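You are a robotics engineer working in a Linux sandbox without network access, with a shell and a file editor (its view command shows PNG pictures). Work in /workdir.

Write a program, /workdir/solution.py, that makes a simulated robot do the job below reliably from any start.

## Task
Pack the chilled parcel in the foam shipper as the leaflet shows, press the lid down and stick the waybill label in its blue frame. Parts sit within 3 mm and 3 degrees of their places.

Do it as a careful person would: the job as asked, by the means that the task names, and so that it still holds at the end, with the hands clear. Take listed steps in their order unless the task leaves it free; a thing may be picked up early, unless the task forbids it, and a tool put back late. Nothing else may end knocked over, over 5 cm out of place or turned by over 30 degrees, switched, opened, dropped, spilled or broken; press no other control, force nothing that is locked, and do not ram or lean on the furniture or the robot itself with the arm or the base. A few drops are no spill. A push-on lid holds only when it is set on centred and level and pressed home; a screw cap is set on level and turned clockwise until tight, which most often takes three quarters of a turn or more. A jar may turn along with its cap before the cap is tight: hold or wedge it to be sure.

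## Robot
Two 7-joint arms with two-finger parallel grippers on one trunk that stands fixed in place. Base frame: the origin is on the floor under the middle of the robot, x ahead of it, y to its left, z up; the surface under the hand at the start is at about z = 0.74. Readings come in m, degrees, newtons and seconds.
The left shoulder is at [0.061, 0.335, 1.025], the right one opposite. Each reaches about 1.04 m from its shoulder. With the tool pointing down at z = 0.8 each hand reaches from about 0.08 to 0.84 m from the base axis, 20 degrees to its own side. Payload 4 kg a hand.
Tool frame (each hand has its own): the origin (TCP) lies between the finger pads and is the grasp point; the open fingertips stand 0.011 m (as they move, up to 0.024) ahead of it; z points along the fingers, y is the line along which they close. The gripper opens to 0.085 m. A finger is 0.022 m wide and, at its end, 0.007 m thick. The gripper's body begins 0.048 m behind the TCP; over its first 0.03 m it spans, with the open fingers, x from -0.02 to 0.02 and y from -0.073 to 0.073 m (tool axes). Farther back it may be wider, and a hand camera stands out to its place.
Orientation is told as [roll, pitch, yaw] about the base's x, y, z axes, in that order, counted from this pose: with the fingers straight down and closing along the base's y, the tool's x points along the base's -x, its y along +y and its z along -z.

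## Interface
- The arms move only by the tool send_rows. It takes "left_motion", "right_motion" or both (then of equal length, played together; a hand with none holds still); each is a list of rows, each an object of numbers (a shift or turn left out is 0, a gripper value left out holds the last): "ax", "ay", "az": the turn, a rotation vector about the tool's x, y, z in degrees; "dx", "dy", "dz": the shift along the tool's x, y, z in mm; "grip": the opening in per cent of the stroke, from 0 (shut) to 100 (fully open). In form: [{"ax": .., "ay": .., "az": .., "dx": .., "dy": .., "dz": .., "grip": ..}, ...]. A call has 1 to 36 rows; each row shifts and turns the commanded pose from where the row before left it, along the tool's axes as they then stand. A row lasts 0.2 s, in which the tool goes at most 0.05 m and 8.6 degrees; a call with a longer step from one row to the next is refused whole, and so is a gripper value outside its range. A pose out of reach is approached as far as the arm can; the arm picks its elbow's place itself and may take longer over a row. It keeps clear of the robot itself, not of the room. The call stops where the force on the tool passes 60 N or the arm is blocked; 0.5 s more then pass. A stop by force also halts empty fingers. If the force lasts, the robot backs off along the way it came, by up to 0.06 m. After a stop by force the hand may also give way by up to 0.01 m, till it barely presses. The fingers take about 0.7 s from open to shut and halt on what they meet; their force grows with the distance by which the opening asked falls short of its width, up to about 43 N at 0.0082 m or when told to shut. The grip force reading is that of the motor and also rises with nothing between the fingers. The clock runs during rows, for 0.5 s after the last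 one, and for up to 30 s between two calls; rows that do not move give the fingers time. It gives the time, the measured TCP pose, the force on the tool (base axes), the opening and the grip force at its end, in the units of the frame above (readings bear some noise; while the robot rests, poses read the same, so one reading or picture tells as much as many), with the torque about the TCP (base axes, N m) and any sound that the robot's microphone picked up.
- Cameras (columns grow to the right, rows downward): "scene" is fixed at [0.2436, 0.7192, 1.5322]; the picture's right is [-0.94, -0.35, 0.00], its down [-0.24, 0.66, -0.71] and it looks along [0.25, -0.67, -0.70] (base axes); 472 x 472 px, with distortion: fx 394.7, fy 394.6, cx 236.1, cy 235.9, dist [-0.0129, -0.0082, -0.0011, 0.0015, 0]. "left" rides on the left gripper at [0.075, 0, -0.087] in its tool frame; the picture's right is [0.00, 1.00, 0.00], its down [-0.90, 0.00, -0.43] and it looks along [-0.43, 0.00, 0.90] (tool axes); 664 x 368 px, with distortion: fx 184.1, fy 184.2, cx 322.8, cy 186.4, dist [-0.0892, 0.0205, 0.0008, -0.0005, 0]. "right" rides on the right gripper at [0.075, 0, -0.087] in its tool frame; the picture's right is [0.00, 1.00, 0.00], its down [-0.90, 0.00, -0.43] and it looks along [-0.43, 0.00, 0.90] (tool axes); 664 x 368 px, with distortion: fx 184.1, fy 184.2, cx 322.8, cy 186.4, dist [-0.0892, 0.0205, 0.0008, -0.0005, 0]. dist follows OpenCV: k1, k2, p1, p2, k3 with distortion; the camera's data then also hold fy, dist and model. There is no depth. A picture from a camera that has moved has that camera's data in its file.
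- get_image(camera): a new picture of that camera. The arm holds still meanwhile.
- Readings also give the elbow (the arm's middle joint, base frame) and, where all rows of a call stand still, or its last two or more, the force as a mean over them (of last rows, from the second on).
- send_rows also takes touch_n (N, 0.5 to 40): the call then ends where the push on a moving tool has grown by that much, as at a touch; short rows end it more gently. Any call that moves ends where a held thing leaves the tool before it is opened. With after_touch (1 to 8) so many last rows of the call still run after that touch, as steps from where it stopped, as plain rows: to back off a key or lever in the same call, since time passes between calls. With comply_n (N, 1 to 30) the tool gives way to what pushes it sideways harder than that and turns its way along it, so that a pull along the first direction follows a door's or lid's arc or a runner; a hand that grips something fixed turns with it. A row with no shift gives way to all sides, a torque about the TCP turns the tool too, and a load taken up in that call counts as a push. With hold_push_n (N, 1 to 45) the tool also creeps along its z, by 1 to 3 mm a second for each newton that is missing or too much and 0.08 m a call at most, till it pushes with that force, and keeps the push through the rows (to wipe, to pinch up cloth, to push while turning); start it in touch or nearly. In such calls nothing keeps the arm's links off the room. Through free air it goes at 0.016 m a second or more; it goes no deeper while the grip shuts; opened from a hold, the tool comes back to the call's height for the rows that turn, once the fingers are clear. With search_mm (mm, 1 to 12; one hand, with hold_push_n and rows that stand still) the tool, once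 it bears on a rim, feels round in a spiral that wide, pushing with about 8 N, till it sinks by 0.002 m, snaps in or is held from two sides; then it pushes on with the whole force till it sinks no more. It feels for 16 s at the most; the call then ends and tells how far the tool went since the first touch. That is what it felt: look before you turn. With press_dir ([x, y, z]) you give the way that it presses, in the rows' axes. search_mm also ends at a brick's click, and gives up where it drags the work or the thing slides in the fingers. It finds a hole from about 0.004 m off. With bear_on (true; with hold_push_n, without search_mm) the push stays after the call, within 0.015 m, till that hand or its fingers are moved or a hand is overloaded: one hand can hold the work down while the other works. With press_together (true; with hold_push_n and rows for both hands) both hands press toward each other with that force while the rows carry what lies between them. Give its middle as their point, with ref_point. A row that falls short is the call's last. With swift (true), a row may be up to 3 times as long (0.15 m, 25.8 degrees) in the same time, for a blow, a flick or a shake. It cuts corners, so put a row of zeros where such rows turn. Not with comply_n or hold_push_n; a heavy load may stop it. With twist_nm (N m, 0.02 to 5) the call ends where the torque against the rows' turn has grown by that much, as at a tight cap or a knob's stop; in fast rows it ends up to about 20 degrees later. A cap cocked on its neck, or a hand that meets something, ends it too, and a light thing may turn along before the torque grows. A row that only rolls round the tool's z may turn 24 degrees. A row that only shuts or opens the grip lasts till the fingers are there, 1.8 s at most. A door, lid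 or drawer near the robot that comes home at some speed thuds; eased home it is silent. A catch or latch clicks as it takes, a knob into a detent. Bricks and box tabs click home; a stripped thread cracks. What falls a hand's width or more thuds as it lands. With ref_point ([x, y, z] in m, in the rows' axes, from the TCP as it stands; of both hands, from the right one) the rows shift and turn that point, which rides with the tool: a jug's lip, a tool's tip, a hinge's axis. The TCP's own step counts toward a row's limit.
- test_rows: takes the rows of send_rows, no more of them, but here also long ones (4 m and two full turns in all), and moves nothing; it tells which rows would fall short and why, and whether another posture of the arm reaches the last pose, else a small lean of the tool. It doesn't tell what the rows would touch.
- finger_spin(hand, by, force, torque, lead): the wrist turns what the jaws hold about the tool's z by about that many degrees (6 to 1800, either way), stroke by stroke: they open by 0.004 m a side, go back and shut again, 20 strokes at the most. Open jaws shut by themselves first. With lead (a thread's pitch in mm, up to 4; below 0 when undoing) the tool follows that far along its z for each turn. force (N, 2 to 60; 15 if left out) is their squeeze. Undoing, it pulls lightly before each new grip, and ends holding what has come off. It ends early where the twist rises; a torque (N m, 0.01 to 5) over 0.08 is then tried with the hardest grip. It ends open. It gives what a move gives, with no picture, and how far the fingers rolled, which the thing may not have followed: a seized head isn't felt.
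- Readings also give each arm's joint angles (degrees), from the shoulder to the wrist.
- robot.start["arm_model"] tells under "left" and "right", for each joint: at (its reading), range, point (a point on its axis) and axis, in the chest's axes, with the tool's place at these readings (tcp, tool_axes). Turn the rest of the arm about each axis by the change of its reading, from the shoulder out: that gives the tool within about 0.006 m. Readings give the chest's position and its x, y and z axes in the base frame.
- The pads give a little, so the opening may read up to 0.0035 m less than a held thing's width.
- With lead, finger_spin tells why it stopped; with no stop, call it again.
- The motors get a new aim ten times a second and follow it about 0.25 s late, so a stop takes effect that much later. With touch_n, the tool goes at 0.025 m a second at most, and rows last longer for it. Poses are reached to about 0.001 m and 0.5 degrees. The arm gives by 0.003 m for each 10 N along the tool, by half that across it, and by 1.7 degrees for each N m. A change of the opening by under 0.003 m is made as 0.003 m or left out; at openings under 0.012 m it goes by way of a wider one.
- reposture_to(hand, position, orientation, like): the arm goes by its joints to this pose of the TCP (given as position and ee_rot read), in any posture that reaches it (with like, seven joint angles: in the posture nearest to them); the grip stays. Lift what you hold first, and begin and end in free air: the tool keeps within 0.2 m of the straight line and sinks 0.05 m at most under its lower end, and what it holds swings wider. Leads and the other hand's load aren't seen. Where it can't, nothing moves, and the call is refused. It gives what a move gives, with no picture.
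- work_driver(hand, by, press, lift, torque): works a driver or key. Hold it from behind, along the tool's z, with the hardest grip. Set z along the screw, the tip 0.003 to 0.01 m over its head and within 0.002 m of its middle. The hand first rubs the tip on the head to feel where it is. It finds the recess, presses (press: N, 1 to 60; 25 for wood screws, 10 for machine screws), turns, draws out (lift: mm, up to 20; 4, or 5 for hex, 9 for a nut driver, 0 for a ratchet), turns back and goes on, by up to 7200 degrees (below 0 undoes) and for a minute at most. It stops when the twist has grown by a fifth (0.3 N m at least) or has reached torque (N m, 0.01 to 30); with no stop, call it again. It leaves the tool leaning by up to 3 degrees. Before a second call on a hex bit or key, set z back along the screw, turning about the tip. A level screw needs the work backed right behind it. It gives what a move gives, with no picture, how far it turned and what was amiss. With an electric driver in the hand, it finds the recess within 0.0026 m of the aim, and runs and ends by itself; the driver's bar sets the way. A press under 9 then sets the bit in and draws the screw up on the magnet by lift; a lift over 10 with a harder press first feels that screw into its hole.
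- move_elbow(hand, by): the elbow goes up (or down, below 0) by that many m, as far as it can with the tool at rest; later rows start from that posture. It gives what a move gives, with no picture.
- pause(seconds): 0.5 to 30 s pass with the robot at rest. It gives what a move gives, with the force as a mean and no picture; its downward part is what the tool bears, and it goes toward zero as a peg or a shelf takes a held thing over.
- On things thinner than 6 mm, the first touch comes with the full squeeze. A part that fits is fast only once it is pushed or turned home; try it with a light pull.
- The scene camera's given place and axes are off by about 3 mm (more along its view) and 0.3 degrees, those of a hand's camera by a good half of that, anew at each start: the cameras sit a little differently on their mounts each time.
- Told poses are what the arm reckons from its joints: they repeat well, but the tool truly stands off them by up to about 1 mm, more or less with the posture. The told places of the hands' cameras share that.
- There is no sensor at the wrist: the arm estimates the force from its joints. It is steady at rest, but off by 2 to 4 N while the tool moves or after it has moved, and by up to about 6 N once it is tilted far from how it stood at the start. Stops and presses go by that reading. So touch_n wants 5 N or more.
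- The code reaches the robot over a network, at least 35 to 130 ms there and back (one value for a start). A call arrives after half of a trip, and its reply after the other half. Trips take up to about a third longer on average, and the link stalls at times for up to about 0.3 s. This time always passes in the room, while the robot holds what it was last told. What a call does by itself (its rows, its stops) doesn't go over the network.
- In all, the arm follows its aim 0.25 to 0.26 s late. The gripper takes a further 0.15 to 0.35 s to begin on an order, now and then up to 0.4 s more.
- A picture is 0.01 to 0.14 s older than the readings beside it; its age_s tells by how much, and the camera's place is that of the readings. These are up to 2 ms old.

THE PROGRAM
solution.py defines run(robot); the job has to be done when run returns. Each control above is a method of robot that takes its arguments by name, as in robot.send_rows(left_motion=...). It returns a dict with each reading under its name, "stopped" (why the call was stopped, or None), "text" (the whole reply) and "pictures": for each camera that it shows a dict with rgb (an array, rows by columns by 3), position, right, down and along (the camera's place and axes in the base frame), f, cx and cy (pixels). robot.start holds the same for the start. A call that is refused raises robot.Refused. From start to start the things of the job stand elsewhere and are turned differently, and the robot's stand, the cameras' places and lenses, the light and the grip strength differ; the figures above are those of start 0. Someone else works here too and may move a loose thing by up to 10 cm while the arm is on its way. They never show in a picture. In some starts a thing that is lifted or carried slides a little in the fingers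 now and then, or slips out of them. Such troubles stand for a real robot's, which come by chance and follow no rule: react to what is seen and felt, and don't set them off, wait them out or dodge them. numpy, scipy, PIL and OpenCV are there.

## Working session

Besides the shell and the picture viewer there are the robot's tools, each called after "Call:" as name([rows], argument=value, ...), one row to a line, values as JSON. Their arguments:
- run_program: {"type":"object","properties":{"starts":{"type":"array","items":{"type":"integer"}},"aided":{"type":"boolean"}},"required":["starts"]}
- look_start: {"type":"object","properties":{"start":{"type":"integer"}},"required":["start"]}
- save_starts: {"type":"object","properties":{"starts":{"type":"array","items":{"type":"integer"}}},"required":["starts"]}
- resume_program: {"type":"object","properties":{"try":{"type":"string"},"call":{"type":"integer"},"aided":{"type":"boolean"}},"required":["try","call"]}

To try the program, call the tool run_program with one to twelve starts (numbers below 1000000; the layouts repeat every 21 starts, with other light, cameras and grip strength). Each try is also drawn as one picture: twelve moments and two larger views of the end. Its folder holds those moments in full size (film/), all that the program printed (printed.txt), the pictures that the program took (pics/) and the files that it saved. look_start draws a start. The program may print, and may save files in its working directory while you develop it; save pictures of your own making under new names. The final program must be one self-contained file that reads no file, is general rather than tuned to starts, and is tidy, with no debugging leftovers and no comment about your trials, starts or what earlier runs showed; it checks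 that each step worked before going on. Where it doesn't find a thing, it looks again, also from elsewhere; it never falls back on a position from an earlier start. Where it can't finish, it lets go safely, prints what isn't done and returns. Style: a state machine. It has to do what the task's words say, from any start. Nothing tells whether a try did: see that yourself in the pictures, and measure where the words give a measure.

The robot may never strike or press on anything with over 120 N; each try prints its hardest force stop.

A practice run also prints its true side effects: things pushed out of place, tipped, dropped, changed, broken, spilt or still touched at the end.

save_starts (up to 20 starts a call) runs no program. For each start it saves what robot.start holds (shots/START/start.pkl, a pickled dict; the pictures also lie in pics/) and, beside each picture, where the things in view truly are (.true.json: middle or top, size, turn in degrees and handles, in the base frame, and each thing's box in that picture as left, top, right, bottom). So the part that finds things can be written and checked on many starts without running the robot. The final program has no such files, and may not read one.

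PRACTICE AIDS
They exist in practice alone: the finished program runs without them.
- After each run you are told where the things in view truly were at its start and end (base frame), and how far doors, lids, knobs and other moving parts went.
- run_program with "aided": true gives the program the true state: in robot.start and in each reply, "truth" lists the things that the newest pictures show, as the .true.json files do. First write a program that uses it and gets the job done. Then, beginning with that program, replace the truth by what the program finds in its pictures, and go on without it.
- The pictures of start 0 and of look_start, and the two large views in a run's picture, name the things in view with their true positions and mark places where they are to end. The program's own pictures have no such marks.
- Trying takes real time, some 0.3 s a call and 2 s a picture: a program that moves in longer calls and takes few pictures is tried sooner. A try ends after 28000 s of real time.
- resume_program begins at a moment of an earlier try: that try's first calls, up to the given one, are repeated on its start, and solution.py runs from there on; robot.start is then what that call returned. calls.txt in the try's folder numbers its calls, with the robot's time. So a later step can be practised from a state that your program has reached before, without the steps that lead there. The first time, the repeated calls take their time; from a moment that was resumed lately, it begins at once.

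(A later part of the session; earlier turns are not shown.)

```bash
cd /workdir && ls && wc -l src/*.py && cat src/p65_label.py
```

```text
__pycache__
cam.py
dev
ev.py
kin0.py
last.sh
lay.py
lg.sh
mk.sh
mont.py
pics
runs
rv.py
shots
solution.py
src
src_v1
src_v2
src_v3
src_v4
src_v5
src_v6
src_v7
start0
v
    16 src/p00_head.py
    13 src/p05_const.py
    92 src/p10_geom.py
    79 src/p20_kin.py
    52 src/p25_hand.py
   120 src/p30_view.py
   197 src/p35_fit.py
   146 src/p40_kinds.py
   107 src/p45_room.py
   259 src/p50_arm.py
   240 src/p60_plan.py
   138 src/p65_label.py
   107 src/p68_find.py
   324 src/p69_fallen.py
   574 src/p70_job.py
  2464 total


# ---------------------------------------------------------------- handling the label

LABEL_BITE = 0.018                      # how far the fingers reach over the label's short edge
LABEL_OPENING = 0.028
PANEL = 2 * LABEL_HALF[0] / 3           # the label bends much like three stiff panels on springy hinges
FAR_EDGE, FAR_PANEL = Pose((LABEL_HALF[0], 0, 0)), (LABEL_HALF[0] - PANEL / 2, 0, 0)
# The far panel's rise in degrees while it is steered, while it is checked, and once the glue has taken.
STEEP, SHALLOW, LAID = 28, 12, -20
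# How a hand may stand to watch the label: its distance, height and pitch.
STANCES = ((0.10, 0.06, 35), (0.14, 0.06, 43), (0.19, 0.06, 53), (0.15, 0.10, 35), (0.12, 0.08, 20), (0.16, 0.07, 25))


def label_hold(x, height, slope, flip, swing):
    """A hand that holds a sheet by its faces, in the axes of the label or its frame: the fingertips are at x and
    `height`, and the pads slope down along x. `flip` tells the camera's side; `swing` turns the pads in their plane."""
    axes = hand_axes(90 * flip, 0, flip * (90 - slope)) @ turn((0, 1, 0), swing)
    return Pose(np.array([x, 0, height]) - tip_ahead(0) * axes[:, 2], axes)


class LabelPlan:
    """The label's move: the arm, its pinch on the feeder, and the end of the frame from which it is laid."""

    def __init__(self, arm, thing, flip, swing, pinch_slope, end, slope):
        self.arm, self.thing, self.flip, self.swing, self.slope = arm, thing, flip, swing, slope
        self.pinch = label_hold(LABEL_BITE - LABEL_HALF[0], 0, pinch_slope, flip, swing)
        self.end, self.hanging = Pose.flat(0, 0, LID_TOP, end), 44 + slope / 2
        self.shift, self.release, self.tries = Pose(), 0.012, 0

    def pick(self):
        return self.thing.pose @ self.pinch

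    def turn_back(self, room):
        return self.pick()

    def outline(self):
        """Where the label's far end may hang, in tool axes."""
        down = -label_hold(0, 0, self.slope, self.flip, self.swing).R[2]
        return (tip_ahead(0) + 3 * PANEL - LABEL_BITE) * np.array([UP, down])

    def frame(self, room):
        return room.one(LID).pose @ self.end

    def laying(self, room, rise):
        """The hand's pose while the label rests on its far edge and the far panel rises by this angle.
        Below 0 that panel lies flat, and the middle one comes down."""
        lengths = np.array([PANEL - LABEL_BITE, PANEL, PANEL])
        slopes = np.radians([self.slope, (self.slope + 2 * rise) / 3 + 5, max(rise, 0)])
        x, height = LABEL_HALF[0] - lengths @ np.cos(slopes), lengths @ np.sin(slopes)
        return self.frame(room) @ self.shift @ label_hold(x, height, self.slope, self.flip, self.swing)

    def arc(self, room, high, low):
        return [self.laying(room, rise) for rise in np.linspace(high, low, int((high - low) / 4) + 2)]


def label_plan(room, arms):
    """The easiest way to take the label to its frame that the other arm can watch, or None."""
    label, options = room.one(LABEL), []
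    for (arm, watcher), flip, swing in itertools.product((arms, arms[::-1]), SIDES, (0, 12, -12, 24, -24, 36, -36)):
        pinches, back = [], -0.03 * label.pose.R[:, 0]
        for slope in (15, 25, 35, 45):
            tool = LabelPlan(arm, label, flip, swing, slope, 0, 44).pick()
            cost = sum(effort(room, arm, pose, LABEL_OPENING, label) for pose in (tool, tool.moved(back)))
            pinches.append((cost / 2 + (slope / 15) ** 2 + abs(swing) / 2, slope))
        pinch_cost, pinch_slope = min(pinches)
        for end, slope in itertools.product((0, 180), range(44, 81, 6)):
            plan = LabelPlan(arm, label, flip, swing, pinch_slope, end, slope)
            cost = sum(effort(room, arm, plan.laying(room, rise), plan.release, label) for rise in (plan.hanging, LAID))
            options.append((pinch_cost + cost / 2 + slope / 4, plan, watcher))
    return next((plan for cost, plan, watcher in sorted(options, key=first)
                 if np.isfinite(cost) and len(lookouts(room, watcher, plan)) > 2), None)


def lookouts(room, arm, plan):
    """Poses from which the arm sees the label's far panel, clear of the arm that lays it, the best first."""
    frame, options = plan.frame(room), []
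    sweep = plan.arc(room, plan.hanging + 20, LAID)[::-6] + [plan.arm.aim]
    bodies = [plan.arm.body(pose, plan.release) for pose in sweep]
    for side, (distance, height, pitch) in itertools.product(range(75, 286, 15), STANCES):
        post = frame @ Pose(FAR_PANEL - distance * heading(side) + height * UP, hand_axes(side, pitch))
        cost = 50 * (distance + height) + abs(side - 180) / 30 + effort(room, arm, post, FULL_OPENING, None)
        if np.isfinite(cost):
            options.append((cost + arm.crowding(post, FULL_OPENING, bodies), post))
    return [post for cost, post in sorted(options, key=first) if np.isfinite(cost)]


def sight_frame(view, last):
    """The pose of the blue frame, from its far end in this view; None if it isn't about where it was."""
    edges = [line.only(line.points[:, 0] > 0.03) for line in frame_lines(0.0, pitch=0.003)]
    fit = Fit(lambda eye: edges, last, [view], reaches=(7, 4, 2, 2))
    return fit.pose if fit.good() and apart(fit.pose, last) < 0.008 else None


def shows_paper(view, pose):
    """Tells whether this view shows paper where a label at this pose would lie."""
    points = pose.at([(x, y, 0) for x in np.linspace(-0.03, 0.05, 9) for y in np.linspace(-0.03, 0.03, 7)])
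    seen = view.sees(points)
    return view.sample(view.plane("is paper"), view.project(points))[seen].sum() > 0.4 * seen.sum()


def ink(view, pose, half):
    """The print on a flat patch, one value a millimetre: how much darker it is than its paper."""
    xs, ys = (np.arange(-round(1000 * h), round(1000 * h) + 1) / 1000 for h in half)
    uv = view.project(pose.at(np.stack(np.meshgrid(xs, ys, [0.0], indexing="ij"), -1)[:, :, 0]))
    light = cv2.GaussianBlur(view.sample(np.ascontiguousarray(view.rgb[..., 2]), uv), (0, 0), 1.0) + 1
    paper = cv2.morphologyEx(light, cv2.MORPH_CLOSE, np.ones((17, 17)))
    return (1 - light / paper) * cv2.erode(view.sample(view.clear, uv), np.ones((5, 5)))


class Print:
    """The print on the label's far panel, as a view shows it on the label at a known pose."""

    HALF = np.array([PANEL / 2, LABEL_HALF[1]]) - 0.002

    def __init__(self, view, pose):
        self.ink = ink(view, pose @ Pose(FAR_PANEL), self.HALF)

    def match(self, view, last, rise=0.0):
        """The pose that the label will take in the axes of the frame, which was last seen at `last`, if its far
        panel is let down from about this rise. None if the view doesn't show both."""
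        frame = sight_frame(view, last)
        if not frame:
            return None

        def scores(x, y, yaw, rise, reach=0.0):
            edge = frame @ Pose.flat(x / 1000, y / 1000, 0, yaw) @ FAR_EDGE @ Pose(R=turn((0, 1, 0), rise))
            seen = ink(view, edge @ Pose((-PANEL / 2, 0, 0)), self.HALF + (0, reach))
            return cv2.matchTemplate(seen, self.ink, cv2.TM_CCOEFF_NORMED)[0]

        grid = list(itertools.product(range(-27, 28, 3), range(-15, 16, 5)))
        rough = np.array([scores(x, 0, yaw, rise, 0.03) for x, yaw in grid])
        node, y = np.unravel_index(rough.argmax(), rough.shape)
        start = np.array([grid[node][0], y - 30, grid[node][1], rise])
        simplex = start + np.vstack([np.zeros(4), np.diag([1.5, 1, 2, 5])])
        best = optimize.minimize(lambda x: -scores(*x)[0], start, method="Nelder-Mead",
                                 options={"initial_simplex": simplex, "xatol": 0.05})
        return Pose.flat(*best.x[:2] / 1000, 0, best.x[2]) if best.fun < -0.7 else None
```

```bash
cd /workdir && cat src/p70_job.py
```

```text
# ---------------------------------------------------------------- the job

MOST_STEPS, MOST_SETBACKS, MOST_SURVEYS, MOST_DRAGS = 500, 20, 5, 8
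# A part that doesn't go in is tried a little aside, in the shipper's axes.
NUDGES = 0.0015 * np.array([(0, 0, 0), (0, 0, 0), (1, 0, 0), (-1, 0, 0), (0, 1, 0), (0, -1, 0)])


class Job:
    """A state machine: each state is a method that does one step, checks it and gives the next state.
    A step that fails, or whose pictures give nothing to reckon with, leads to the state `recover`."""

    def __init__(self, robot):
        self.link, self.room = Link(robot), Room()
        self.arms = [Arm(self.link, hand) for hand in HANDS]
        self.views, self.pressed = {}, set()
        self.plan = self.print = self.sought = None
        self.setbacks = self.surveys = self.drags = 0

    def run(self):
        state, steps = self.survey, 0
        while state:
            try:
                state = state()
            except (Setback, ValueError) as setback:
                print(f"{state.__name__}: {setback}")
                state = self.recover
                self.setbacks += 1
            steps += 1
            if state and (steps > MOST_STEPS or self.setbacks > MOST_SETBACKS):
                return self.finish()

    def free_arms(self):
        return [arm for arm in self.arms if not arm.load]

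    def use(self, arm):
        """Makes this arm the working one, and puts the other out of the way."""
        self.arms.sort(key=lambda other: other is not arm)
        self.arms[1].retire(self.room)
        return arm

    def look_round(self, spot, again=False):
        """Three views of a spot from above, with a free arm."""
        arm, poses = easiest_views(self.room, self.free_arms(), spot, again)
        self.use(arm)
        views = []
        for pose in poses:
            arm.travel(pose, self.room)
            views.append(arm.look())
        return views

    def review(self, spot, again=False):
        """Looks round a spot where something fell, and notes if that has shifted the shipper or the lid."""
        room, views = self.room, self.look_round(spot, again)
        for lid in room.loose(LID):
            locate(room, lid, views)
        if not sight_shipper(room, views) and apart(room.one(SHIPPER).pose, Pose(spot)) < 0.2:
            with contextlib.suppress(Setback):
                self.find_shipper()
        return views

    def look_down(self, spot, spin=0):
        """A close view of a spot from above, with a free arm."""
        arm = self.use(self.free_arms()[0])
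        axes = hand_axes(bearing(arm.aim.R[:, 0]) + spin)
        arm.travel(arm.within_reach(Pose(spot - 0.03 * axes[:, 0], axes).at_height(spot[2] + 0.15)), self.room)
        return arm.look()

    def find_shipper(self):
        """Looks for the open shipper round its last place."""
        last = self.room.one(SHIPPER).pose
        views = self.look_round(last.p)
        if not sight_shipper(self.room, views, [pose for pose, _ in SHIPPER.spot(views, around(last, 0.16), 4)]):
            raise Setback("the shipper isn't in sight")

    # ---- taking stock

    def survey(self):
        """Each arm looks over its half of the bench, each time from a little elsewhere."""
        shift = np.array([(0, 0), (-0.09, 0.07), (0.04, -0.07)][self.surveys % 3])
        self.surveys += 1
        for arm in sorted(self.free_arms(), key=lambda arm: -abs(arm.pose.p[1])):
            if arm in self.views:
                continue
            self.use(arm)
            out, views = arm.kinematics.outward, []
            for x, y, side in ((0.56, 0.42, -90), (0.56, 0.18, -90), (0.58, 0.04, 0)):
                pose = Pose((x + shift[0], out * (y + shift[1]), 1.03), hand_axes(out * side))
                arm.travel(arm.within_reach(pose), self.room)
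                views.append(arm.look())
            if not arm.calibrated:
                self.calibrate(arm, views)
            self.views[arm] = views
        return self.take_stock

    def calibrate(self, arm, views):
        """Takes the camera's colour cast from the table, and its mount error from close looks at the shipper."""
        gain = (TABLE_COLOUR / np.median(np.vstack([view.table_colours() for view in views]), 0)).astype(np.float32)
        arm.gain = arm.gain * gain
        for view in views:
            view.rgb *= gain
        pose = spot_shipper(views)
        if not pose:
            raise Setback("the shipper isn't in sight")
        for side, height in ((-60, 0.92), (10, 0.90), (100, 0.88)):
            axes = hand_axes(-arm.kinematics.outward * side)
            arm.travel(arm.within_reach(Pose(pose.p - 0.025 * axes[:, 0], axes).at_height(height)), self.room)
            views.append(arm.look())
        mount, pose = calibrate(views, SHIPPER.shape, pose, arm.mount)
        fits = [Fit(SHIPPER.shape, pose, [view], ON_LEVEL / 100, reaches=(2,)) for view in views]
        if any(fit.seen > 100 and fit.share < 0.5 for fit in fits) or not all(fit.good() for fit in fits[-3:]):
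            raise Setback("the shipper's pictures don't agree")
        arm.mount, arm.calibrated = mount, True
        self.room.things = [Thing(SHIPPER, pose)]

    def take_stock(self):
        """Notes all things that aren't packed yet."""
        room, views, self.views = self.room, sum(self.views.values(), []), {}
        if not room.one(RACK):
            rack = find_rack(views)
            if not rack:
                raise Setback("the divider rack isn't in sight")
            room.furnish(rack, find_leaflet(rack, views))
        held = [arm.held for arm in self.arms]
        room.things = [thing for thing in room.things if thing.place or thing.kind in (SHIPPER, RACK) or thing in held]
        rack = room.one(RACK).pose
        room.things += [Thing(kind, fit.pose) for kind, fit in racked(rack, views)]
        area = (*BENCH[:2], rack.p[1] - 0.52, rack.p[1] + 0.58)
        for kind in (LID, LABEL, CHILLI, HONEY, BRICK):
            fits = [fit for fit in kind.find(views, area, STOCK[kind] + 1) if not room.in_shipper(fit.pose)]
            room.things += [Thing(kind, fit.pose) for fit in fits[:STOCK[kind] - len(room.all(kind))]]
        for label in room.loose(LABEL):
            room.dispenser = label.pose = label.pose if label.pose.R[0, 0] > 0 else label.pose @ Pose.flat(0, 0, 0, 180)
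        for kind, look in LOOKS.items():
            pose = len(room.all(kind)) < STOCK[kind] and look.find(views, room, area)
            if pose:
                self.sought = Thing(kind, pose, fallen=True)
                room.things.append(self.sought)
                return self.seek
        return self.choose

    def look_again(self):
        return self.survey if self.surveys < MOST_SURVEYS else self.finish

    def choose(self):
        """Picks the next step of the leaflet."""
        room, self.plan = self.room, None
        if not all(map(room.at, PACKING)):
            return self.plan_move
        if LID not in self.pressed:
            return self.press_lid
        if room.at(LABEL_PLACE):
            return self.inspect_label if LABEL in self.pressed else self.press_label
        self.plan = next((arm.load for arm in self.arms if arm.load), None)
        if self.plan:
            return self.post_watcher
        return self.sight_label if room.one(LABEL) else self.look_again

    # ---- packing

    def plan_move(self):
        room, shipper, arms = self.room, self.room.one(SHIPPER).pose, self.free_arms()
        place = next(place for place in PACKING if not room.at(place))
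        loose = sorted(room.loose(place.kind), key=lambda thing: apart(thing.pose, shipper))
        target = shipper @ place.pose
        fallen, standing = ([thing for thing in loose if thing.fallen == case] for case in (True, False))
        plans = itertools.chain((rescue_plan(room, arms, thing, target, place) for thing in fallen),
                                (best_plan(room, arms, thing, GRASPS[thing.kind], target, place) for thing in standing),
                                (staging_plan(room, arms, thing, target) for thing in standing))
        self.plan = next(filter(None, plans), None)
        if self.plan:
            return self.approach
        self.sought = next(iter(fallen), None)
        return self.drag if fallen and self.drags < MOST_DRAGS else self.look_again

    def drag(self):
        """Slides a fallen part that can't be taken up out into the open, with the fingertips on it or behind it."""
        self.drags += 1
        plan = drag_plan(self.room, self.free_arms(), self.sought)
        if not plan:
            return self.look_again
        arm, pad, shift = plan
        self.sought.note_try(pad)
        self.use(arm).travel(pad.raised(0.03), self.room, opening=0)
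        arm.line(pad.raised(-0.015), 0.003, touch_n=6)
        arm.follow(between(arm.aim, arm.aim.moved(shift), 0.005), hold_push_n=7, press_dir=(-pad.R[2]).tolist())
        arm.lift(0.05)
        self.sought.pose = self.sought.pose.moved(shift)
        return self.seek

    def approach(self):
        plan, arm = self.plan, self.use(self.plan.arm)
        planned = plan.thing.pose
        arm.travel(arm.within_reach(plan.before(0.018)), self.room, plan.grasp.opening)
        if plan.thing.fallen:
            return self.take
        if not locate(self.room, plan.thing, [arm.look()]):
            raise Setback(f"the {plan.thing.kind.name} isn't where it was")
        if apart(planned, plan.thing.pose) > 0.008 or planned.angle_to(plan.thing.pose) > 8:
            return self.choose
        return self.take

    def take(self):
        plan, arm = self.plan, self.plan.arm
        pick = plan.pick()
        plan.thing.note_try(pick)
        arm.go(plan.before(0.005))
        came = arm.line(pick, 0.005, touch_n=10)
        if not (arm.is_at(pick, 0.005, 3) if plan.thing.fallen else came):
            raise Setback("the fingers met something")
        if not plan.thing.fallen:
            arm.settle(pick)
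        arm.grip(0)
        if plan.thing.kind is LID:
            arm.follow([arm.aim])
        if not plan.is_held():
            arm.grip(plan.grasp.opening)
            raise Setback(f"the fingers missed the {plan.thing.kind.name}")
        arm.load = plan
        if not plan.grasp.tipped.tilt:
            plan.note_hold(arm.pose)
        way_out = UP if plan.thing.fallen else (plan.thing.pose @ plan.grasp.tipped).R[:, 2]
        arm.line(arm.aim.moved(0.02 * way_out), 0.007)
        return self.carry

    def hand_over(self):
        """Passes the part to the other hand, which takes it as it has to go in."""
        giving, taking, room = self.plan, self.plan.sequel, self.room
        giver, taker = giving.arm, taking.arm
        giver.travel(giving.put(room), room)
        giving.check_hold()
        hold = giver.pose @ giving.in_hand @ taking.grasp.tool
        taker.travel(hold @ Pose(-0.09 * UP), room, taking.grasp.opening)
        taker.go(hold @ Pose(-0.05 * UP), 0.02)
        if taker.line(hold, 0.005, touch_n=8):
            taker.grip(0)
        if not taking.is_held():
            taker.grip(taking.grasp.opening)
            taker.back_off(0.09)
            raise Setback(f"the other hand missed the {giving.thing.kind.name}")
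        self.plan = taker.load = taking
        giver.let_go()
        giver.back_off(0.08)
        return self.carry

    def carry(self):
        """Brings the thing over the shipper, and looks at both."""
        plan, arm, room = self.plan, self.use(self.plan.arm), self.room
        kind = plan.thing.kind
        plan.check_hold()
        if plan.sequel:
            return self.hand_over
        if plan.unsure:
            return self.show_divider
        above = plan.put(room).raised(room.highest(plan.thing) + HEADROOM - plan.target(room).p[2])
        if kind is LID:
            above = above.moved(0.14 * above.R[:, 1] * np.sign(above.R[:, 1] @ (plan.pick().p - above.p) or 1))
        arm.travel(arm.within_reach(above), room)
        plan.check_hold()
        if not plan.place.packed:
            return self.set_down
        view = arm.look()
        if kind not in DIVIDERS:
            plan.note_slide(view, plan.held_kind().shape)
        view.hide(arm.pose.at(plan.outline()))
        if not sight_shipper(room, [view]) and plan.searches < 2:
            return self.seek_shipper
        return self.set_lid if plan.place is LID_PLACE else self.insert

    def seek_shipper(self):
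        """The free hand looks for the shipper, as the one that carries doesn't see it."""
        self.plan.searches += 1
        self.find_shipper()
        return self.carry

    def line_up(self, entry):
        """Brings the held thing over its place and down to the entry. Gives by how much the aim must lead."""
        arm = self.plan.arm
        if apart(arm.aim, entry) > 0.004 or arm.aim.angle_to(entry) > 2:
            arm.go(arm.within_reach(entry.at_height(max(arm.aim.p[2], entry.p[2] + 0.015))))
        if not arm.line(entry, 0.005, touch_n=8):
            raise Setback(f"the {self.plan.thing.kind.name} met something above its place")
        return arm.settle(entry).p - entry.p

    def insert(self):
        """Lowers the thing till it touches, which must be where it stands on the floor."""
        plan, arm, room = self.plan, self.plan.arm, self.room
        axes = room.one(SHIPPER).pose.R
        put, bias = plan.put(room).moved(axes @ NUDGES[plan.tries % len(NUDGES)]), axes @ plan.place.bias
        rim = LIP - FLOOR
        put = put.moved(self.line_up(put.moved(bias).raised(rim + 0.005)))
        corners = [arm.aim, put.moved(bias).raised(rim - 0.006), put.raised(rim - 0.012), put.raised(0.006)]
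        path = [pose for a, b in zip(corners, corners[1:]) for pose in between(a, b, 0.004)]
        arm.follow(path + between(corners[-1], put.raised(-0.01), 0.002), touch_n=8)
        if not plan.is_held() or abs(arm.pose.p[2] - plan.put(room).p[2]) > 0.005:
            raise Setback(f"the {plan.thing.kind.name} doesn't go in")
        return self.let_go

    def set_down(self):
        """Lowers the thing onto its spot outside the shipper till it touches."""
        plan = self.plan
        put = plan.put(self.room)
        put = put.moved(self.line_up(put.raised(0.025)))
        plan.arm.line(put.raised(-0.012), 0.002, touch_n=8)
        plan.check_hold()
        return self.let_go

    def set_lid(self):
        """A squeezed lid is too narrow for the shipper: it is set on the bottles' caps and sinks as it is let go."""
        plan, arm = self.plan, self.plan.arm
        put, end = plan.put(self.room), plan.target(self.room).R[:, 0] * np.sign(plan.grasp.tool.p[0])
        put = put.moved(-0.0007 * end)
        put = put.moved(self.line_up(put.raised(CAPS - LEDGE + 0.008)))
        arm.line(put.raised(CAPS - LEDGE + 0.001 if plan.held_kind() is SQUEEZED_LID else 0.0), 0.003, touch_n=8)
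        return self.let_go

    def let_go(self):
        plan, arm, room = self.plan, self.plan.arm, self.room
        plan.thing.pose, plan.thing.place = plan.target(room), plan.place if plan.place.packed else None
        plan.thing.fallen = False
        arm.let_go()
        clear = arm.aim.raised(plan.grasp.depth + 0.008)
        above = arm.within_reach(clear.at_height(room.highest() + 0.06))
        arm.follow(between(arm.aim, clear, 0.012) + between(clear, above, 0.03))
        arm.grip(FULL_OPENING)
        if not plan.place.packed:
            return self.choose
        return self.inspect_lid if plan.place is LID_PLACE else self.inspect

    def inspect(self):
        """Checks that the part stands in its place; in doubt, from other sides."""
        thing, left_at, view = self.plan.thing, self.plan.thing.pose, self.plan.arm.look()
        if sight_shipper(self.room, [view]) and stands_packed(thing, view):
            return self.choose
        self.find_shipper()
        if any(stands_packed(thing, self.look_down(thing.pose.p, spin)) for spin in (0, -90)):
            return self.choose
        thing.pose, thing.place = left_at, None
        raise Setback(f"the {thing.kind.name} isn't in its place")

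    # ---- the lid

    def inspect_lid(self):
        """Checks that the lid lies level and flush on the shipper. If not, it counts as loose where it lies."""
        room, lid, self.plan = self.room, self.room.one(LID), None
        fit = Fit(LID.shape, lid.pose, [self.look_down(lid.pose.p)], ANYHOW, reaches=(8, 4, 2, 2))
        pose = fit.pose if fit.good(0.7) else find_lid(self.look_round(lid.pose.p), lid.pose)
        if pose and np.abs(pose.at(slab(SHIPPER_HALF, 0, 0))[:, 2] - TABLE - LEDGE).max() < 0.004:
            flush = Pose.flat(*pose.p[:2], TABLE, pose.yaw)
            room.move(room.one(SHIPPER), flush)
            room.move(lid, flush.raised(LEDGE))
            lid.place = LID_PLACE
            return self.choose
        lid.place = None
        self.pressed.discard(LID)
        if pose:
            room.move(lid, pose)
        else:
            room.things.remove(lid)
        raise Setback("the lid isn't seated")

    def press(self, spots, forces):
        arm, pads = easiest_press(self.room, self.free_arms(), spots)
        if not arm:
            raise Setback("the lid can't be reached")
        self.use(arm).press(pads, forces, self.room)

    def press_lid(self):
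        self.press(self.room.one(LID).pose.at([(x, 0, LID_TOP) for x in (0, 0.06, -0.06)]), (35, 18, 18))
        self.pressed.add(LID)
        return self.inspect_lid

    # ---- the label

    def sight_label(self):
        """Finds the label on its feeder and learns its print."""
        room, label = self.room, self.room.one(LABEL)
        arm = self.use(min(self.arms, key=lambda arm: np.linalg.norm(arm.kinematics.shoulder - label.pose.p)))
        arm.travel(arm.within_reach(label.pose @ Pose((-0.09, 0, 0.06), hand_axes(0, 30))), room)
        view, last = arm.look(), label.pose
        if not locate(room, label, [view]):
            room.things.remove(label)
            raise Setback("the label isn't on its feeder")
        room.dispenser = label.pose
        if apart(label.pose, last) > 0.015:
            return self.sight_label
        self.print, self.plan = Print(view, label.pose), label_plan(room, self.arms)
        if not self.plan:
            raise Setback("the label can't be reached")
        return self.pinch_label

    def pinch_label(self):
        """Takes the label by the end that stands out from the feeder."""
        plan, arm, room = self.plan, self.use(self.plan.arm), self.room
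        pinch = plan.pick()
        before = pinch.moved(-0.03 * plan.thing.pose.R[:, 0])
        arm.travel(before, room, LABEL_OPENING)
        came = arm.line(pinch, 0.006, touch_n=10)
        if came:
            arm.settle(pinch)
            arm.grip(0)
        if not came or arm.width > 0.008:
            arm.grip(LABEL_OPENING)
            arm.line(before, 0.006)
            raise Setback("the fingers met the feeder")
        arm.line(pinch.raised(0.03), 0.005)
        arm.line(arm.within_reach(before.raised(0.19)), 0.015)
        if shows_paper(arm.look(), plan.thing.pose):
            raise Setback("the label stayed on its feeder")
        arm.load = plan
        return self.post_watcher

    def post_watcher(self):
        """The free hand takes up a post from which it sees the frame, and checks that the lid is where it was."""
        plan, room, watcher = self.plan, self.room, self.free_arms()[0]
        for post in lookouts(room, watcher, plan)[2 * plan.tries:][:10]:
            path = watcher.way(post, room)
            if path and watcher.follow(path, FULL_OPENING):
                break
        else:
            raise Setback("there is no post from which to watch the label")
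        if not sight_frame(watcher.look(), plan.frame(room)):
            raise Setback("the lid isn't where it was")
        return self.lay_label

    def steer_label(self, rise, looks):
        """Slides the label on its far edge till the watcher sees it in line with the frame. Tells whether it is."""
        plan, arm, room, watcher = self.plan, self.plan.arm, self.room, self.free_arms()[0]
        for _ in range(looks):
            view = watcher.look()
            view.hide_hand(arm.pose, arm.width)
            off = self.print.match(view, plan.frame(room), max(rise, 0))
            if not off or np.linalg.norm(off.p) < 0.001 and abs(off.yaw) < 1:
                return bool(off)
            plan.shift = off.inv() @ plan.shift
            arm.line(plan.laying(room, rise), 0.003)
        return False

    def lay_label(self):
        """Sets the hanging label down on its far edge, where the glue doesn't take yet, and steers it into place."""
        plan, arm, room = self.plan, self.plan.arm, self.room
        arc = plan.arc(room, plan.hanging, STEEP)
        arm.travel(arc[0].raised(0.03), room)
        if not arm.follow(between(arm.aim, arc[0], 0.01) + arc[1:]) or not self.steer_label(STEEP, 6):
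            plan.shift = Pose()
            raise Setback("the label isn't seen in line with its frame")
        return self.stick_label

    def stick_label(self):
        """Lays the label out, and draws the lower finger level from under its end, so as not to lift it."""
        plan, arm, room = self.plan, self.plan.arm, self.room
        arm.follow(plan.arc(room, STEEP, SHALLOW))
        self.steer_label(SHALLOW, 4)
        arm.follow(plan.arc(room, SHALLOW, LAID))
        plan.thing.pose, plan.thing.place = plan.frame(room), LABEL_PLACE
        arm.let_go()
        arm.line(arm.aim.moved(-0.026 * plan.frame(room).R[:, 0]), 0.0015)
        arm.line(arm.aim.moved(-0.02 * arm.aim.R[:, 2]), 0.005)
        arm.lift(0.06)
        return self.choose

    def press_label(self):
        spots = [(x, y, 0) for x in (0.026, 0.052, 0, -0.026, -0.052) for y in (0, 0.034, -0.034)]
        self.press(self.room.one(LABEL).pose.at(spots), itertools.repeat(12))
        self.pressed.add(LABEL)
        return self.inspect_lid

    def inspect_label(self):
        """Checks that the label lies in its frame. One that is stuck amiss can only be told of."""
        label = self.room.one(LABEL)
        off = self.print.match(self.look_down(self.room.one(LID).pose.p), label.pose)
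        if not off or np.linalg.norm(off.p) > 0.003 or abs(off.yaw) > 3:
            label.place = None
        return self.finish

    # ---- when a step has failed

    def recover(self):
        """Takes the hands up, and goes on with what is still held or looks for what isn't."""
        plan, room = self.plan, self.room
        for arm in self.arms:
            arm.line(arm.within_reach(arm.aloft(arm.aim, room)), 0.012)
        if not all(arm.calibrated for arm in self.arms) or not room.one(RACK):
            return self.survey
        if plan:
            plan.tries += 1
        if room.at(LID_PLACE):
            return self.inspect_lid
        if not plan or plan.thing.place:
            return self.choose
        self.sought = plan.thing
        return self.retry if plan.arm.load else self.seek

    def retry(self):
        plan, thing = self.plan, self.plan.thing
        if not plan.is_held():
            below = plan.arm.pose @ plan.in_hand
            if plan.place.packed and apart(below, plan.target(self.room)) < 0.01:
                return self.let_go
            plan.arm.load = None
            if apart(below, thing.pose) > 0.01:
                thing.pose = Pose.flat(*below.p[:2], TABLE, below.yaw)
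            return self.seek
        if plan.tries > len(NUDGES):
            plan.turn_back(self.room)
        return self.show_divider if thing.kind in DIVIDERS and plan.tries % 3 == 1 and not plan.sequel else self.carry

    def show_divider(self):
        """Shows the held divider to the other hand's camera, as its own sees it only edge on."""
        plan, arm, room, watcher = self.plan, self.use(self.plan.arm), self.room, self.free_arms()[0]
        options = []
        for x, side, quarter in itertools.product((0.48, 0.55, 0.62), (60, 75, 90, 105), (90, -90)):
            spot, side = np.array([x, 0, 0.89]), -side * watcher.kinematics.outward
            shown = Pose.flat(*spot, side + quarter) @ plan.in_hand.inv()
            post = Pose(spot - 0.17 * heading(side) + 0.04 * UP, hand_axes(side, 60))
            cost = effort(room, arm, shown, 0.0, plan.thing) + effort(room, watcher, post, FULL_OPENING, None)
            options.append((cost, shown, post))
        _, shown, post = min(options, key=first)
        arm.travel(shown, room)
        plan.check_hold()
        watcher.travel(post, room)
        view = watcher.look()
        align_on_finger(view, arm.pose, arm.width)
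        view.hide_hand(arm.pose, arm.width)
        plan.note_slide(view, plan.thing.kind.outline)
        plan.unsure = False
        return self.carry

    def seek(self):
        """Looks for a thing that was moved or has fallen."""
        room, thing, self.plan = self.room, self.sought, None
        if thing.kind is LID:
            return self.inspect_lid
        views = self.review(thing.middle())
        if thing.kind not in DIVIDERS and not thing.fallen and locate(room, thing, views, 0.2):
            return self.choose
        look = LOOKS[thing.kind]
        likely = look.find(views, room, around(thing.pose, 0.2), thing, glimpse=True) or thing.pose
        pose = look.find(views + self.review(likely.at(look.middle), again=True), room, around(likely, 0.16), thing)
        if not pose:
            room.things.remove(thing)
            return self.look_again
        thing.pose, thing.fallen = pose, thing.kind in DIVIDERS or pose.tilt > 1 or pose.p[2] > TABLE + 0.001
        return self.inspect_divider if room.in_shipper(pose) and room.at(PACKING[0]) else self.choose

    def inspect_divider(self):
        """Checks that a part that fell into the shipper hasn't toppled the long divider while that stood alone."""
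        room, divider = self.room, self.room.at(PACKING[0])
        views = (self.look_down(divider.pose.p, spin).without([self.sought.corners()]) for spin in (0, -90))
        if room.at(PACKING[1]) or any(stands_packed(divider, view) for view in views):
            return self.choose
        divider.place, self.sought = None, divider
        return self.seek

    def finish(self):
        """Puts back what is still held, takes the hands away and tells what isn't done."""
        room = self.room
        for arm in self.arms:
            with contextlib.suppress(Setback, ValueError):
                if arm.load:
                    back = arm.load.turn_back(room)
                    arm.travel(back.raised(0.04), room)
                    arm.line(back, 0.004, touch_n=8)
                    arm.let_go()
                arm.retire(room)
        missing = collections.Counter(place.kind for place in PACKING + [LABEL_PLACE] if not room.at(place))
        undone = [f"{kind.name} not in place ({count} of {STOCK[kind]})" for kind, count in missing.items()]
        undone += [f"{kind.name} not pressed down" for kind in (LID, LABEL) if kind not in self.pressed]
        print("Not done: " + "; ".join(undone) if undone else "The parcel is packed, shut and labelled.")


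def run(robot):
    Job(robot).run()
```

```bash
cd /workdir && cat src/p50_arm.py && cat src/p25_hand.py && cat src/p05_const.py
```

```text
# ---------------------------------------------------------------- the arms

DOWN = np.diag([-1.0, 1.0, -1.0])
HEADROOM = 0.02                         # between what is carried and the highest thing on the table


class Setback(Exception):
    """A step that didn't work out."""


class Refusal(Setback):
    """A call that the robot refused."""


def between(a, b, step, twist=0.0):
    """Poses along the straight way from a to b, at most `step` apart, turning by `twist` about the vertical."""
    rest = turn_vector(a.R.T @ turn(UP, -twist) @ b.R)
    count = int(np.ceil(max(np.linalg.norm(b.p - a.p) / step, (abs(twist) + np.linalg.norm(rest)) / 8, 1)))
    return [Pose(a.p + (b.p - a.p) * t,
                 turn(UP, twist * t) @ a.R @ Rotation.from_rotvec(rest * t, degrees=True).as_matrix())
            for t in np.arange(1, count + 1) / count]


def rows(path):
    """The rows that lead from each pose to the next."""
    steps = (np.r_[1000 * a.local(b.p), turn_vector(a.R.T @ b.R)] for a, b in zip(path, path[1:]))
    return [dict(zip(("dx", "dy", "dz", "ax", "ay", "az"), step.tolist())) for step in steps]


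class Link:
    """The robot's controls, and the newest readings."""

    def __init__(self, robot):
        self.robot, self.readings = robot, dict(robot.start)

    def call(self, control, **arguments):
        try:
            reply = getattr(self.robot, control)(**arguments)
        except self.robot.Refused as refusal:
            raise Refusal(f"{control} was refused: {refusal}") from refusal
        self.readings.update(reply)
        return reply


class Arm:
    """One arm with its camera. `aim` is the pose that it was last sent to, `load` the plan whose thing it holds."""

    def __init__(self, link, hand):
        self.link, self.hand = link, hand
        chest = Pose(link.readings["chest position"], np.array(link.readings["chest axes"]).T)
        self.kinematics = Kinematics(link.readings["arm_model"][hand], chest)
        self.aim, self.load = self.pose, None
        self.mount, self.gain, self.calibrated = Pose(), 1.0, False
        self.rest = Pose((0.42, 0.45 * self.kinematics.outward, 1.02), hand_axes(0))

    def reading(self, name):
        return self.link.readings[f"{self.hand}_{name}"]

    @property
    def pose(self):
        turned = Rotation.from_euler("xyz", self.reading("ee_rot"), degrees=True).as_matrix()
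        return Pose(self.reading("position"), turned @ DOWN)

    @property
    def width(self):
        return self.reading("gripper_width")

    @property
    def held(self):
        return self.load and self.load.thing

    def is_at(self, pose, distance, angle):
        return np.linalg.norm(self.pose.p - pose.p) < distance and self.pose.angle_to(pose) < angle

    def follow(self, path, opening=None, **options):
        """Goes along the poses, one a row. Tells whether the hand came to the last one."""
        path = [self.aim] + path + path[-1:]
        motion = rows(path)
        if opening is not None:
            motion[0]["grip"] = 100 * opening / FULL_OPENING
        for done in range(0, len(motion), 36):
            part = motion[done:done + 36]
            reply = self.link.call("send_rows", **{self.hand + "_motion": part}, **options)
            self.aim = path[done + len(part)]
            came = not reply["stopped"] and self.is_at(self.aim, 0.012, 4)
            if not came or not self.is_at(self.aim, 0.0022, 1.2):
                self.aim = self.pose
            if not came:
                return False
        return True

    def can_follow(self, path):
        every = len(path) // 30 + 1
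        motion = rows([self.aim] + path[every - 1::every] + path[-1:])
        return "fall short" not in self.link.robot.test_rows(**{self.hand + "_motion": motion})["text"]

    def line(self, goal, step=0.03, **options):
        return self.follow(between(self.aim, goal, step), **options)

    def go(self, goal, step=0.03, **options):
        if not self.line(goal, step, **options):
            raise Setback(f"the {self.hand} hand didn't get where it was sent")

    def lift(self, height):
        self.line(self.within_reach(self.aim.raised(height)))

    def back_off(self, distance, step=0.01):
        self.line(self.aim.moved(-distance * self.aim.R[:, 2]), step)

    def settle(self, goal):
        """Takes out what the hand stands off the goal, and gives the aim at which it stands best."""
        for _ in range(3):
            off = goal.p - self.pose.p
            if np.hypot(*off[:2]) < 0.0008 and abs(off[2]) < 0.0012 and self.pose.angle_to(goal) < 0.6:
                break
            self.line(Pose(self.aim.p + 0.7 * off, goal.R))
        return self.aim

    def grip(self, opening):
        self.link.call("send_rows", **{self.hand + "_motion": [{"grip": 100 * opening / FULL_OPENING}]})

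    def let_go(self):
        self.grip(self.load.release)
        self.load = None

    def reposture(self, goal):
        """Goes to the goal by the joints, into the easiest posture. Tells whether there was a way."""
        angles, _ = self.kinematics.posture(goal, 0.733)
        if angles is None:
            return False
        orientation = Rotation.from_matrix(goal.R @ DOWN).as_euler("xyz", degrees=True)
        try:
            reply = self.link.call("reposture_to", hand=self.hand, position=goal.p.tolist(),
                                   orientation=orientation.tolist(), like=angles.tolist())
        except Refusal:
            return False
        self.aim = goal if self.is_at(goal, 0.0022, 1.2) else self.pose
        if reply["stopped"]:
            raise Setback(f"the {self.hand} arm was stopped")
        return True

    def within_reach(self, pose):
        """The pose, shifted level toward the shoulder or away from it as far as the arm demands."""
        wrist = self.kinematics.wrist(pose)
        level = np.hypot(*wrist[:2])
        allowed = np.clip(level, self.kinematics.nearest(wrist[2]), np.sqrt(max(0.727 ** 2 - wrist[2] ** 2, 0)))
        return pose.moved((allowed - level) * unit(wrist * [1, 1, 0]))

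    def twist_to(self, goal):
        """The turn about the vertical to the goal that keeps the wrist's last joint within its range."""
        model = self.kinematics
        x, y, z, w = Rotation.from_matrix(goal.R @ self.aim.R.T).as_quat()
        twist = wrap(np.degrees(2 * np.arctan2(z, w)))
        angles, _ = model.posture(self.within_reach(goal), 0.733)
        if angles is None:
            return twist
        swing = wrap(bearing(model.wrist(goal)) - bearing(model.wrist(self.aim)))
        roll = swing + model.signs[6] * (self.reading("joint angles")[6] - angles[6])
        return roll + wrap(twist - roll)

    def route(self, goal, twist, room):
        """The way across over everything on the table, bent where there is too little room."""
        start, end, routes = self.aloft(self.aim, room), self.aloft(goal, room), []
        for back, up in ((0, 0), (0.05, 0), (0.1, 0), (0.05, 0.05), (0.15, 0.05), (-0.08, 0.05)):
            a, b = (pose.moved(np.array([-back, 0, up])) for pose in (start, end))
            across = [start] + between(start, a, 0.04) + between(a, b, 0.046, twist) + between(b, end, 0.04)
            across = [self.within_reach(self.aloft(pose, room)) for pose in across]
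            routes.append((min(room.gaps(pose.at(self.shape()), self.held).min() for pose in across), across))
            if routes[-1][0] > 0.012:
                break
        return max(routes, key=first)[1]

    def shape(self):
        """Points over the hand and its load, in tool axes."""
        return np.vstack([hand_points(FULL_OPENING)] + ([self.load.outline()] if self.load else []))

    def aloft(self, pose, room, headroom=HEADROOM):
        """The pose, raised till the hand and its load are over everything on the table."""
        level = room.highest(self.held) + headroom
        return pose.raised(max(0.0, level - pose.at(self.shape())[:, 2].min()))

    def way(self, goal, room):
        """A path up, across and down to the goal that the arm can follow, or None."""
        near = self.twist_to(goal)
        for twist in (near, near - 360 * np.sign(near))[:1 + (abs(near) > 70)]:
            across = self.route(goal, twist, room)
            corners = [self.aim] + across + [goal]
            path = [pose for a, b in zip(corners, corners[1:])
                    if np.linalg.norm(a.p - b.p) > 2e-4 or a.angle_to(b) > 0.1
                    for pose in between(a, b, 0.048 if b in across[1:] else 0.03)] or [goal]
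            if self.can_follow(path):
                return path
        return None

    def detour(self, goal, room):
        """Changes the arm's posture on the way to the goal, by way of its rest if need be. Gives the path left."""
        self.line(self.within_reach(self.aloft(self.aim, room, 0.07)))
        if self.reading("joint angles")[1] < 0:
            # The shoulder has turned over; it can only turn back where the upper arm stands upright.
            self.line(self.rest)
            self.reposture(self.rest)
        above = [self.within_reach(self.aloft(goal, room, headroom)) for headroom in (0.07, 0.04, HEADROOM)]
        if not self.reposture(above[0]):
            self.follow(self.way(self.rest, room) or [])
            self.reposture(self.rest)
            path = self.way(goal, room)
            if path:
                return path
            if not any(map(self.reposture, above)):
                raise Setback(f"the {self.hand} arm finds no way there")
        return between(self.aim, goal, 0.03)

    def travel(self, goal, room, opening=FULL_OPENING):
        """Goes to the goal over everything on the table. Empty fingers take the given opening on the way."""
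        if room.gaps(goal.at(hand_points(opening)), self.held).min() < -0.005:
            raise Setback(f"there is no room for the {self.hand} hand")
        self.follow(self.way(goal, room) or self.detour(goal, room), None if self.load else opening)
        if self.link.readings["stopped"]:
            raise Setback(f"the {self.hand} arm was stopped on its way")
        if not self.is_at(goal, 0.0022, 1.2):
            self.go(goal)

    def retire(self, room):
        if not self.is_at(self.rest, 0.01, 5):
            self.travel(self.rest, room)

    def press(self, pads, forces, room):
        """Presses straight down with the shut fingertips at each of these poses in turn."""
        self.travel(pads[0].raised(0.03), room, opening=0)
        for pad, force in zip(pads, forces):
            over = pad.at_height(max(self.aim.p[2], pad.p[2] + 0.012))
            self.follow(between(self.aim, over, 0.04) + between(over, pad.raised(0.002), 0.008))
            self.follow([self.aim] * 9, hold_push_n=force, press_dir=(-pad.R[2]).tolist(), bear_on=True)
            firm = self.reading("contact_force")[2] > 0.6 * force and -0.025 < self.pose.p[2] - pad.p[2] < 0.006
            self.line(self.aim.at_height(pad.p[2] + 0.035), 0.015)
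            if not firm:
                raise Setback("the fingers found nothing firm to press")

    def body(self, pose, opening):
        """Points along the arm and over its hand at a pose, each with the radius of what lies round it."""
        hand = pose.at(hand_points(opening))
        angles, _ = self.kinematics.posture(pose, 0.733)
        joints = self.kinematics.forward(self.reading("joint angles") if angles is None else angles)[1]
        links = np.vstack([np.linspace(joints[1], joints[3], 8), np.linspace(joints[3], joints[5], 8)])
        return np.vstack([hand, links]), np.r_[np.zeros(len(hand)), np.full(len(links), 0.05)]

    def crowding(self, pose, opening, others):
        """A cost that grows as the arm at this pose nears the other arm's bodies, and is infinite close by."""
        points, radii = self.body(pose, opening)
        gap = min((spatial.distance.cdist(points, other) - radii[:, None] - thick).min() for other, thick in others)
        return 0.6 / gap if gap > 0.03 else np.inf

    def look(self):
        """A new view, without the fingers."""
        view = View(self.link.robot.get_image(camera=self.hand)["pictures"][self.hand], self.mount, self.gain)
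        view.hide_fingers(self.pose, self.width)
        return view


# ---------------------------------------------------------------- the hand's shape

def box_corners(x, y, z):
    return np.array([(a, b, c) for a in x for b in y for c in z], float)


def circle(radius, z, count=28):
    return np.array([radius * heading(360 * (k + 0.5) / count) + z * UP for k in range(count)])


def tip_ahead(opening):
    """How far the fingertips stand ahead of the TCP: they swing forward as they shut."""
    return np.sqrt(0.05715 ** 2 - (opening / 2 - 0.005) ** 2) - 0.0325


def fingertips(spot, axes):
    """The tool's pose at which the shut fingertips, pitched or not, just touch a level face at this spot."""
    return Pose(spot - tip_ahead(0) * axes[:, 2] + 0.011 * np.sign(round(axes[2, 0], 2)) * axes[:, 0], axes)


def finger_sections(opening):
    """Cross sections of one finger from its tip back to the palm, each as four corners in tool axes."""
    y, tip = opening / 2, tip_ahead(opening)
    rows = [(tip, y, y + 0.007, 0.011), (tip - 0.019, y, y + 0.010, 0.011), (tip - 0.036, y, y + 0.016, 0.014),
            (tip - 0.050, 0.6 * y, y + 0.030, 0.020), (-0.062, 0.0, 0.054 + 0.45 * y, 0.020),
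            (-0.085, 0.0, 0.054 + 0.45 * y, 0.020)]
    return [box_corners((-x, x), (inner, outer), (z,)) for z, inner, outer, x in rows]


@functools.lru_cache(maxsize=None)
def jaw_faces(opening):
    """The planes round the fingers' ends and the space between them, each as its outward normal and offset."""
    finger = np.vstack(finger_sections(opening)[:3])
    return np.unique(spatial.ConvexHull(np.vstack([finger, finger * [1, -1, 1]])).equations.round(6), axis=0)


@functools.lru_cache(maxsize=None)
def hand_points(opening):
    """Points over the fingers, palm, wrist and camera in tool axes, for checking the room around them."""
    s = finger_sections(opening)
    finger = np.vstack([a + (b - a) * t for a, b in zip(s, s[1:]) for t in (0, 0.33, 0.67)] + s[-1:])
    finger = np.vstack([finger, finger * [0, 1, 1]])
    return np.vstack([finger, finger * [1, -1, 1]]
                     + [circle(r, -z, 12) for z, r in ((0.085, 0.038), (0.12, 0.044), (0.17, 0.047),
                                                       (0.22, 0.047), (0.27, 0.047), (0.32, 0.05))]
                     + [box_corners((0.058,), (-0.02, 0.02), (-0.092,)),
                        box_corners((0.092,), (-0.02, 0.02), (-0.076,)),
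                        box_corners((0.106,), (-0.02, 0.02), (-0.105,)),
                        box_corners((0.085,), (-0.046, 0, 0.046), (-0.150, -0.185)),
                        box_corners((-0.062,), (-0.025, 0.025), (-0.090, -0.135))])
# Sizes in metres. A thing's origin is the middle of its underside, its x its long level axis.
TABLE = 0.740
SHIPPER_HALF = (0.1365, 0.078)          # outside of the shipper and of the lid
CAVITY_HALF = (0.119, 0.0605)
CROSS_WALL = 0.093                      # the walls between the bottles' bay and the brick pockets
FLOOR, WALL_TOP, LEDGE, LIP, CAPS = 0.015, 0.042, 0.054, 0.063, 0.093
LID_TOP, HANDLE_TOP = 0.0555, 0.074
HANDLE_AT, HANDLE_HALF = 0.101, (0.011, 0.035)
FRAME_HALF, FRAME_LINE = (0.0745, 0.0555), 0.004
LABEL_HALF, LABEL_LEVEL = (0.065, 0.046), 0.0755
RACK_HALF, RACK_TOP, RACK_SLOTS = (0.099, 0.058), 0.005, (-0.026, 0.012, 0.050)
FULL_OPENING = 0.085
CAMERA_AT = np.array([0.075, 0, -0.087])
```

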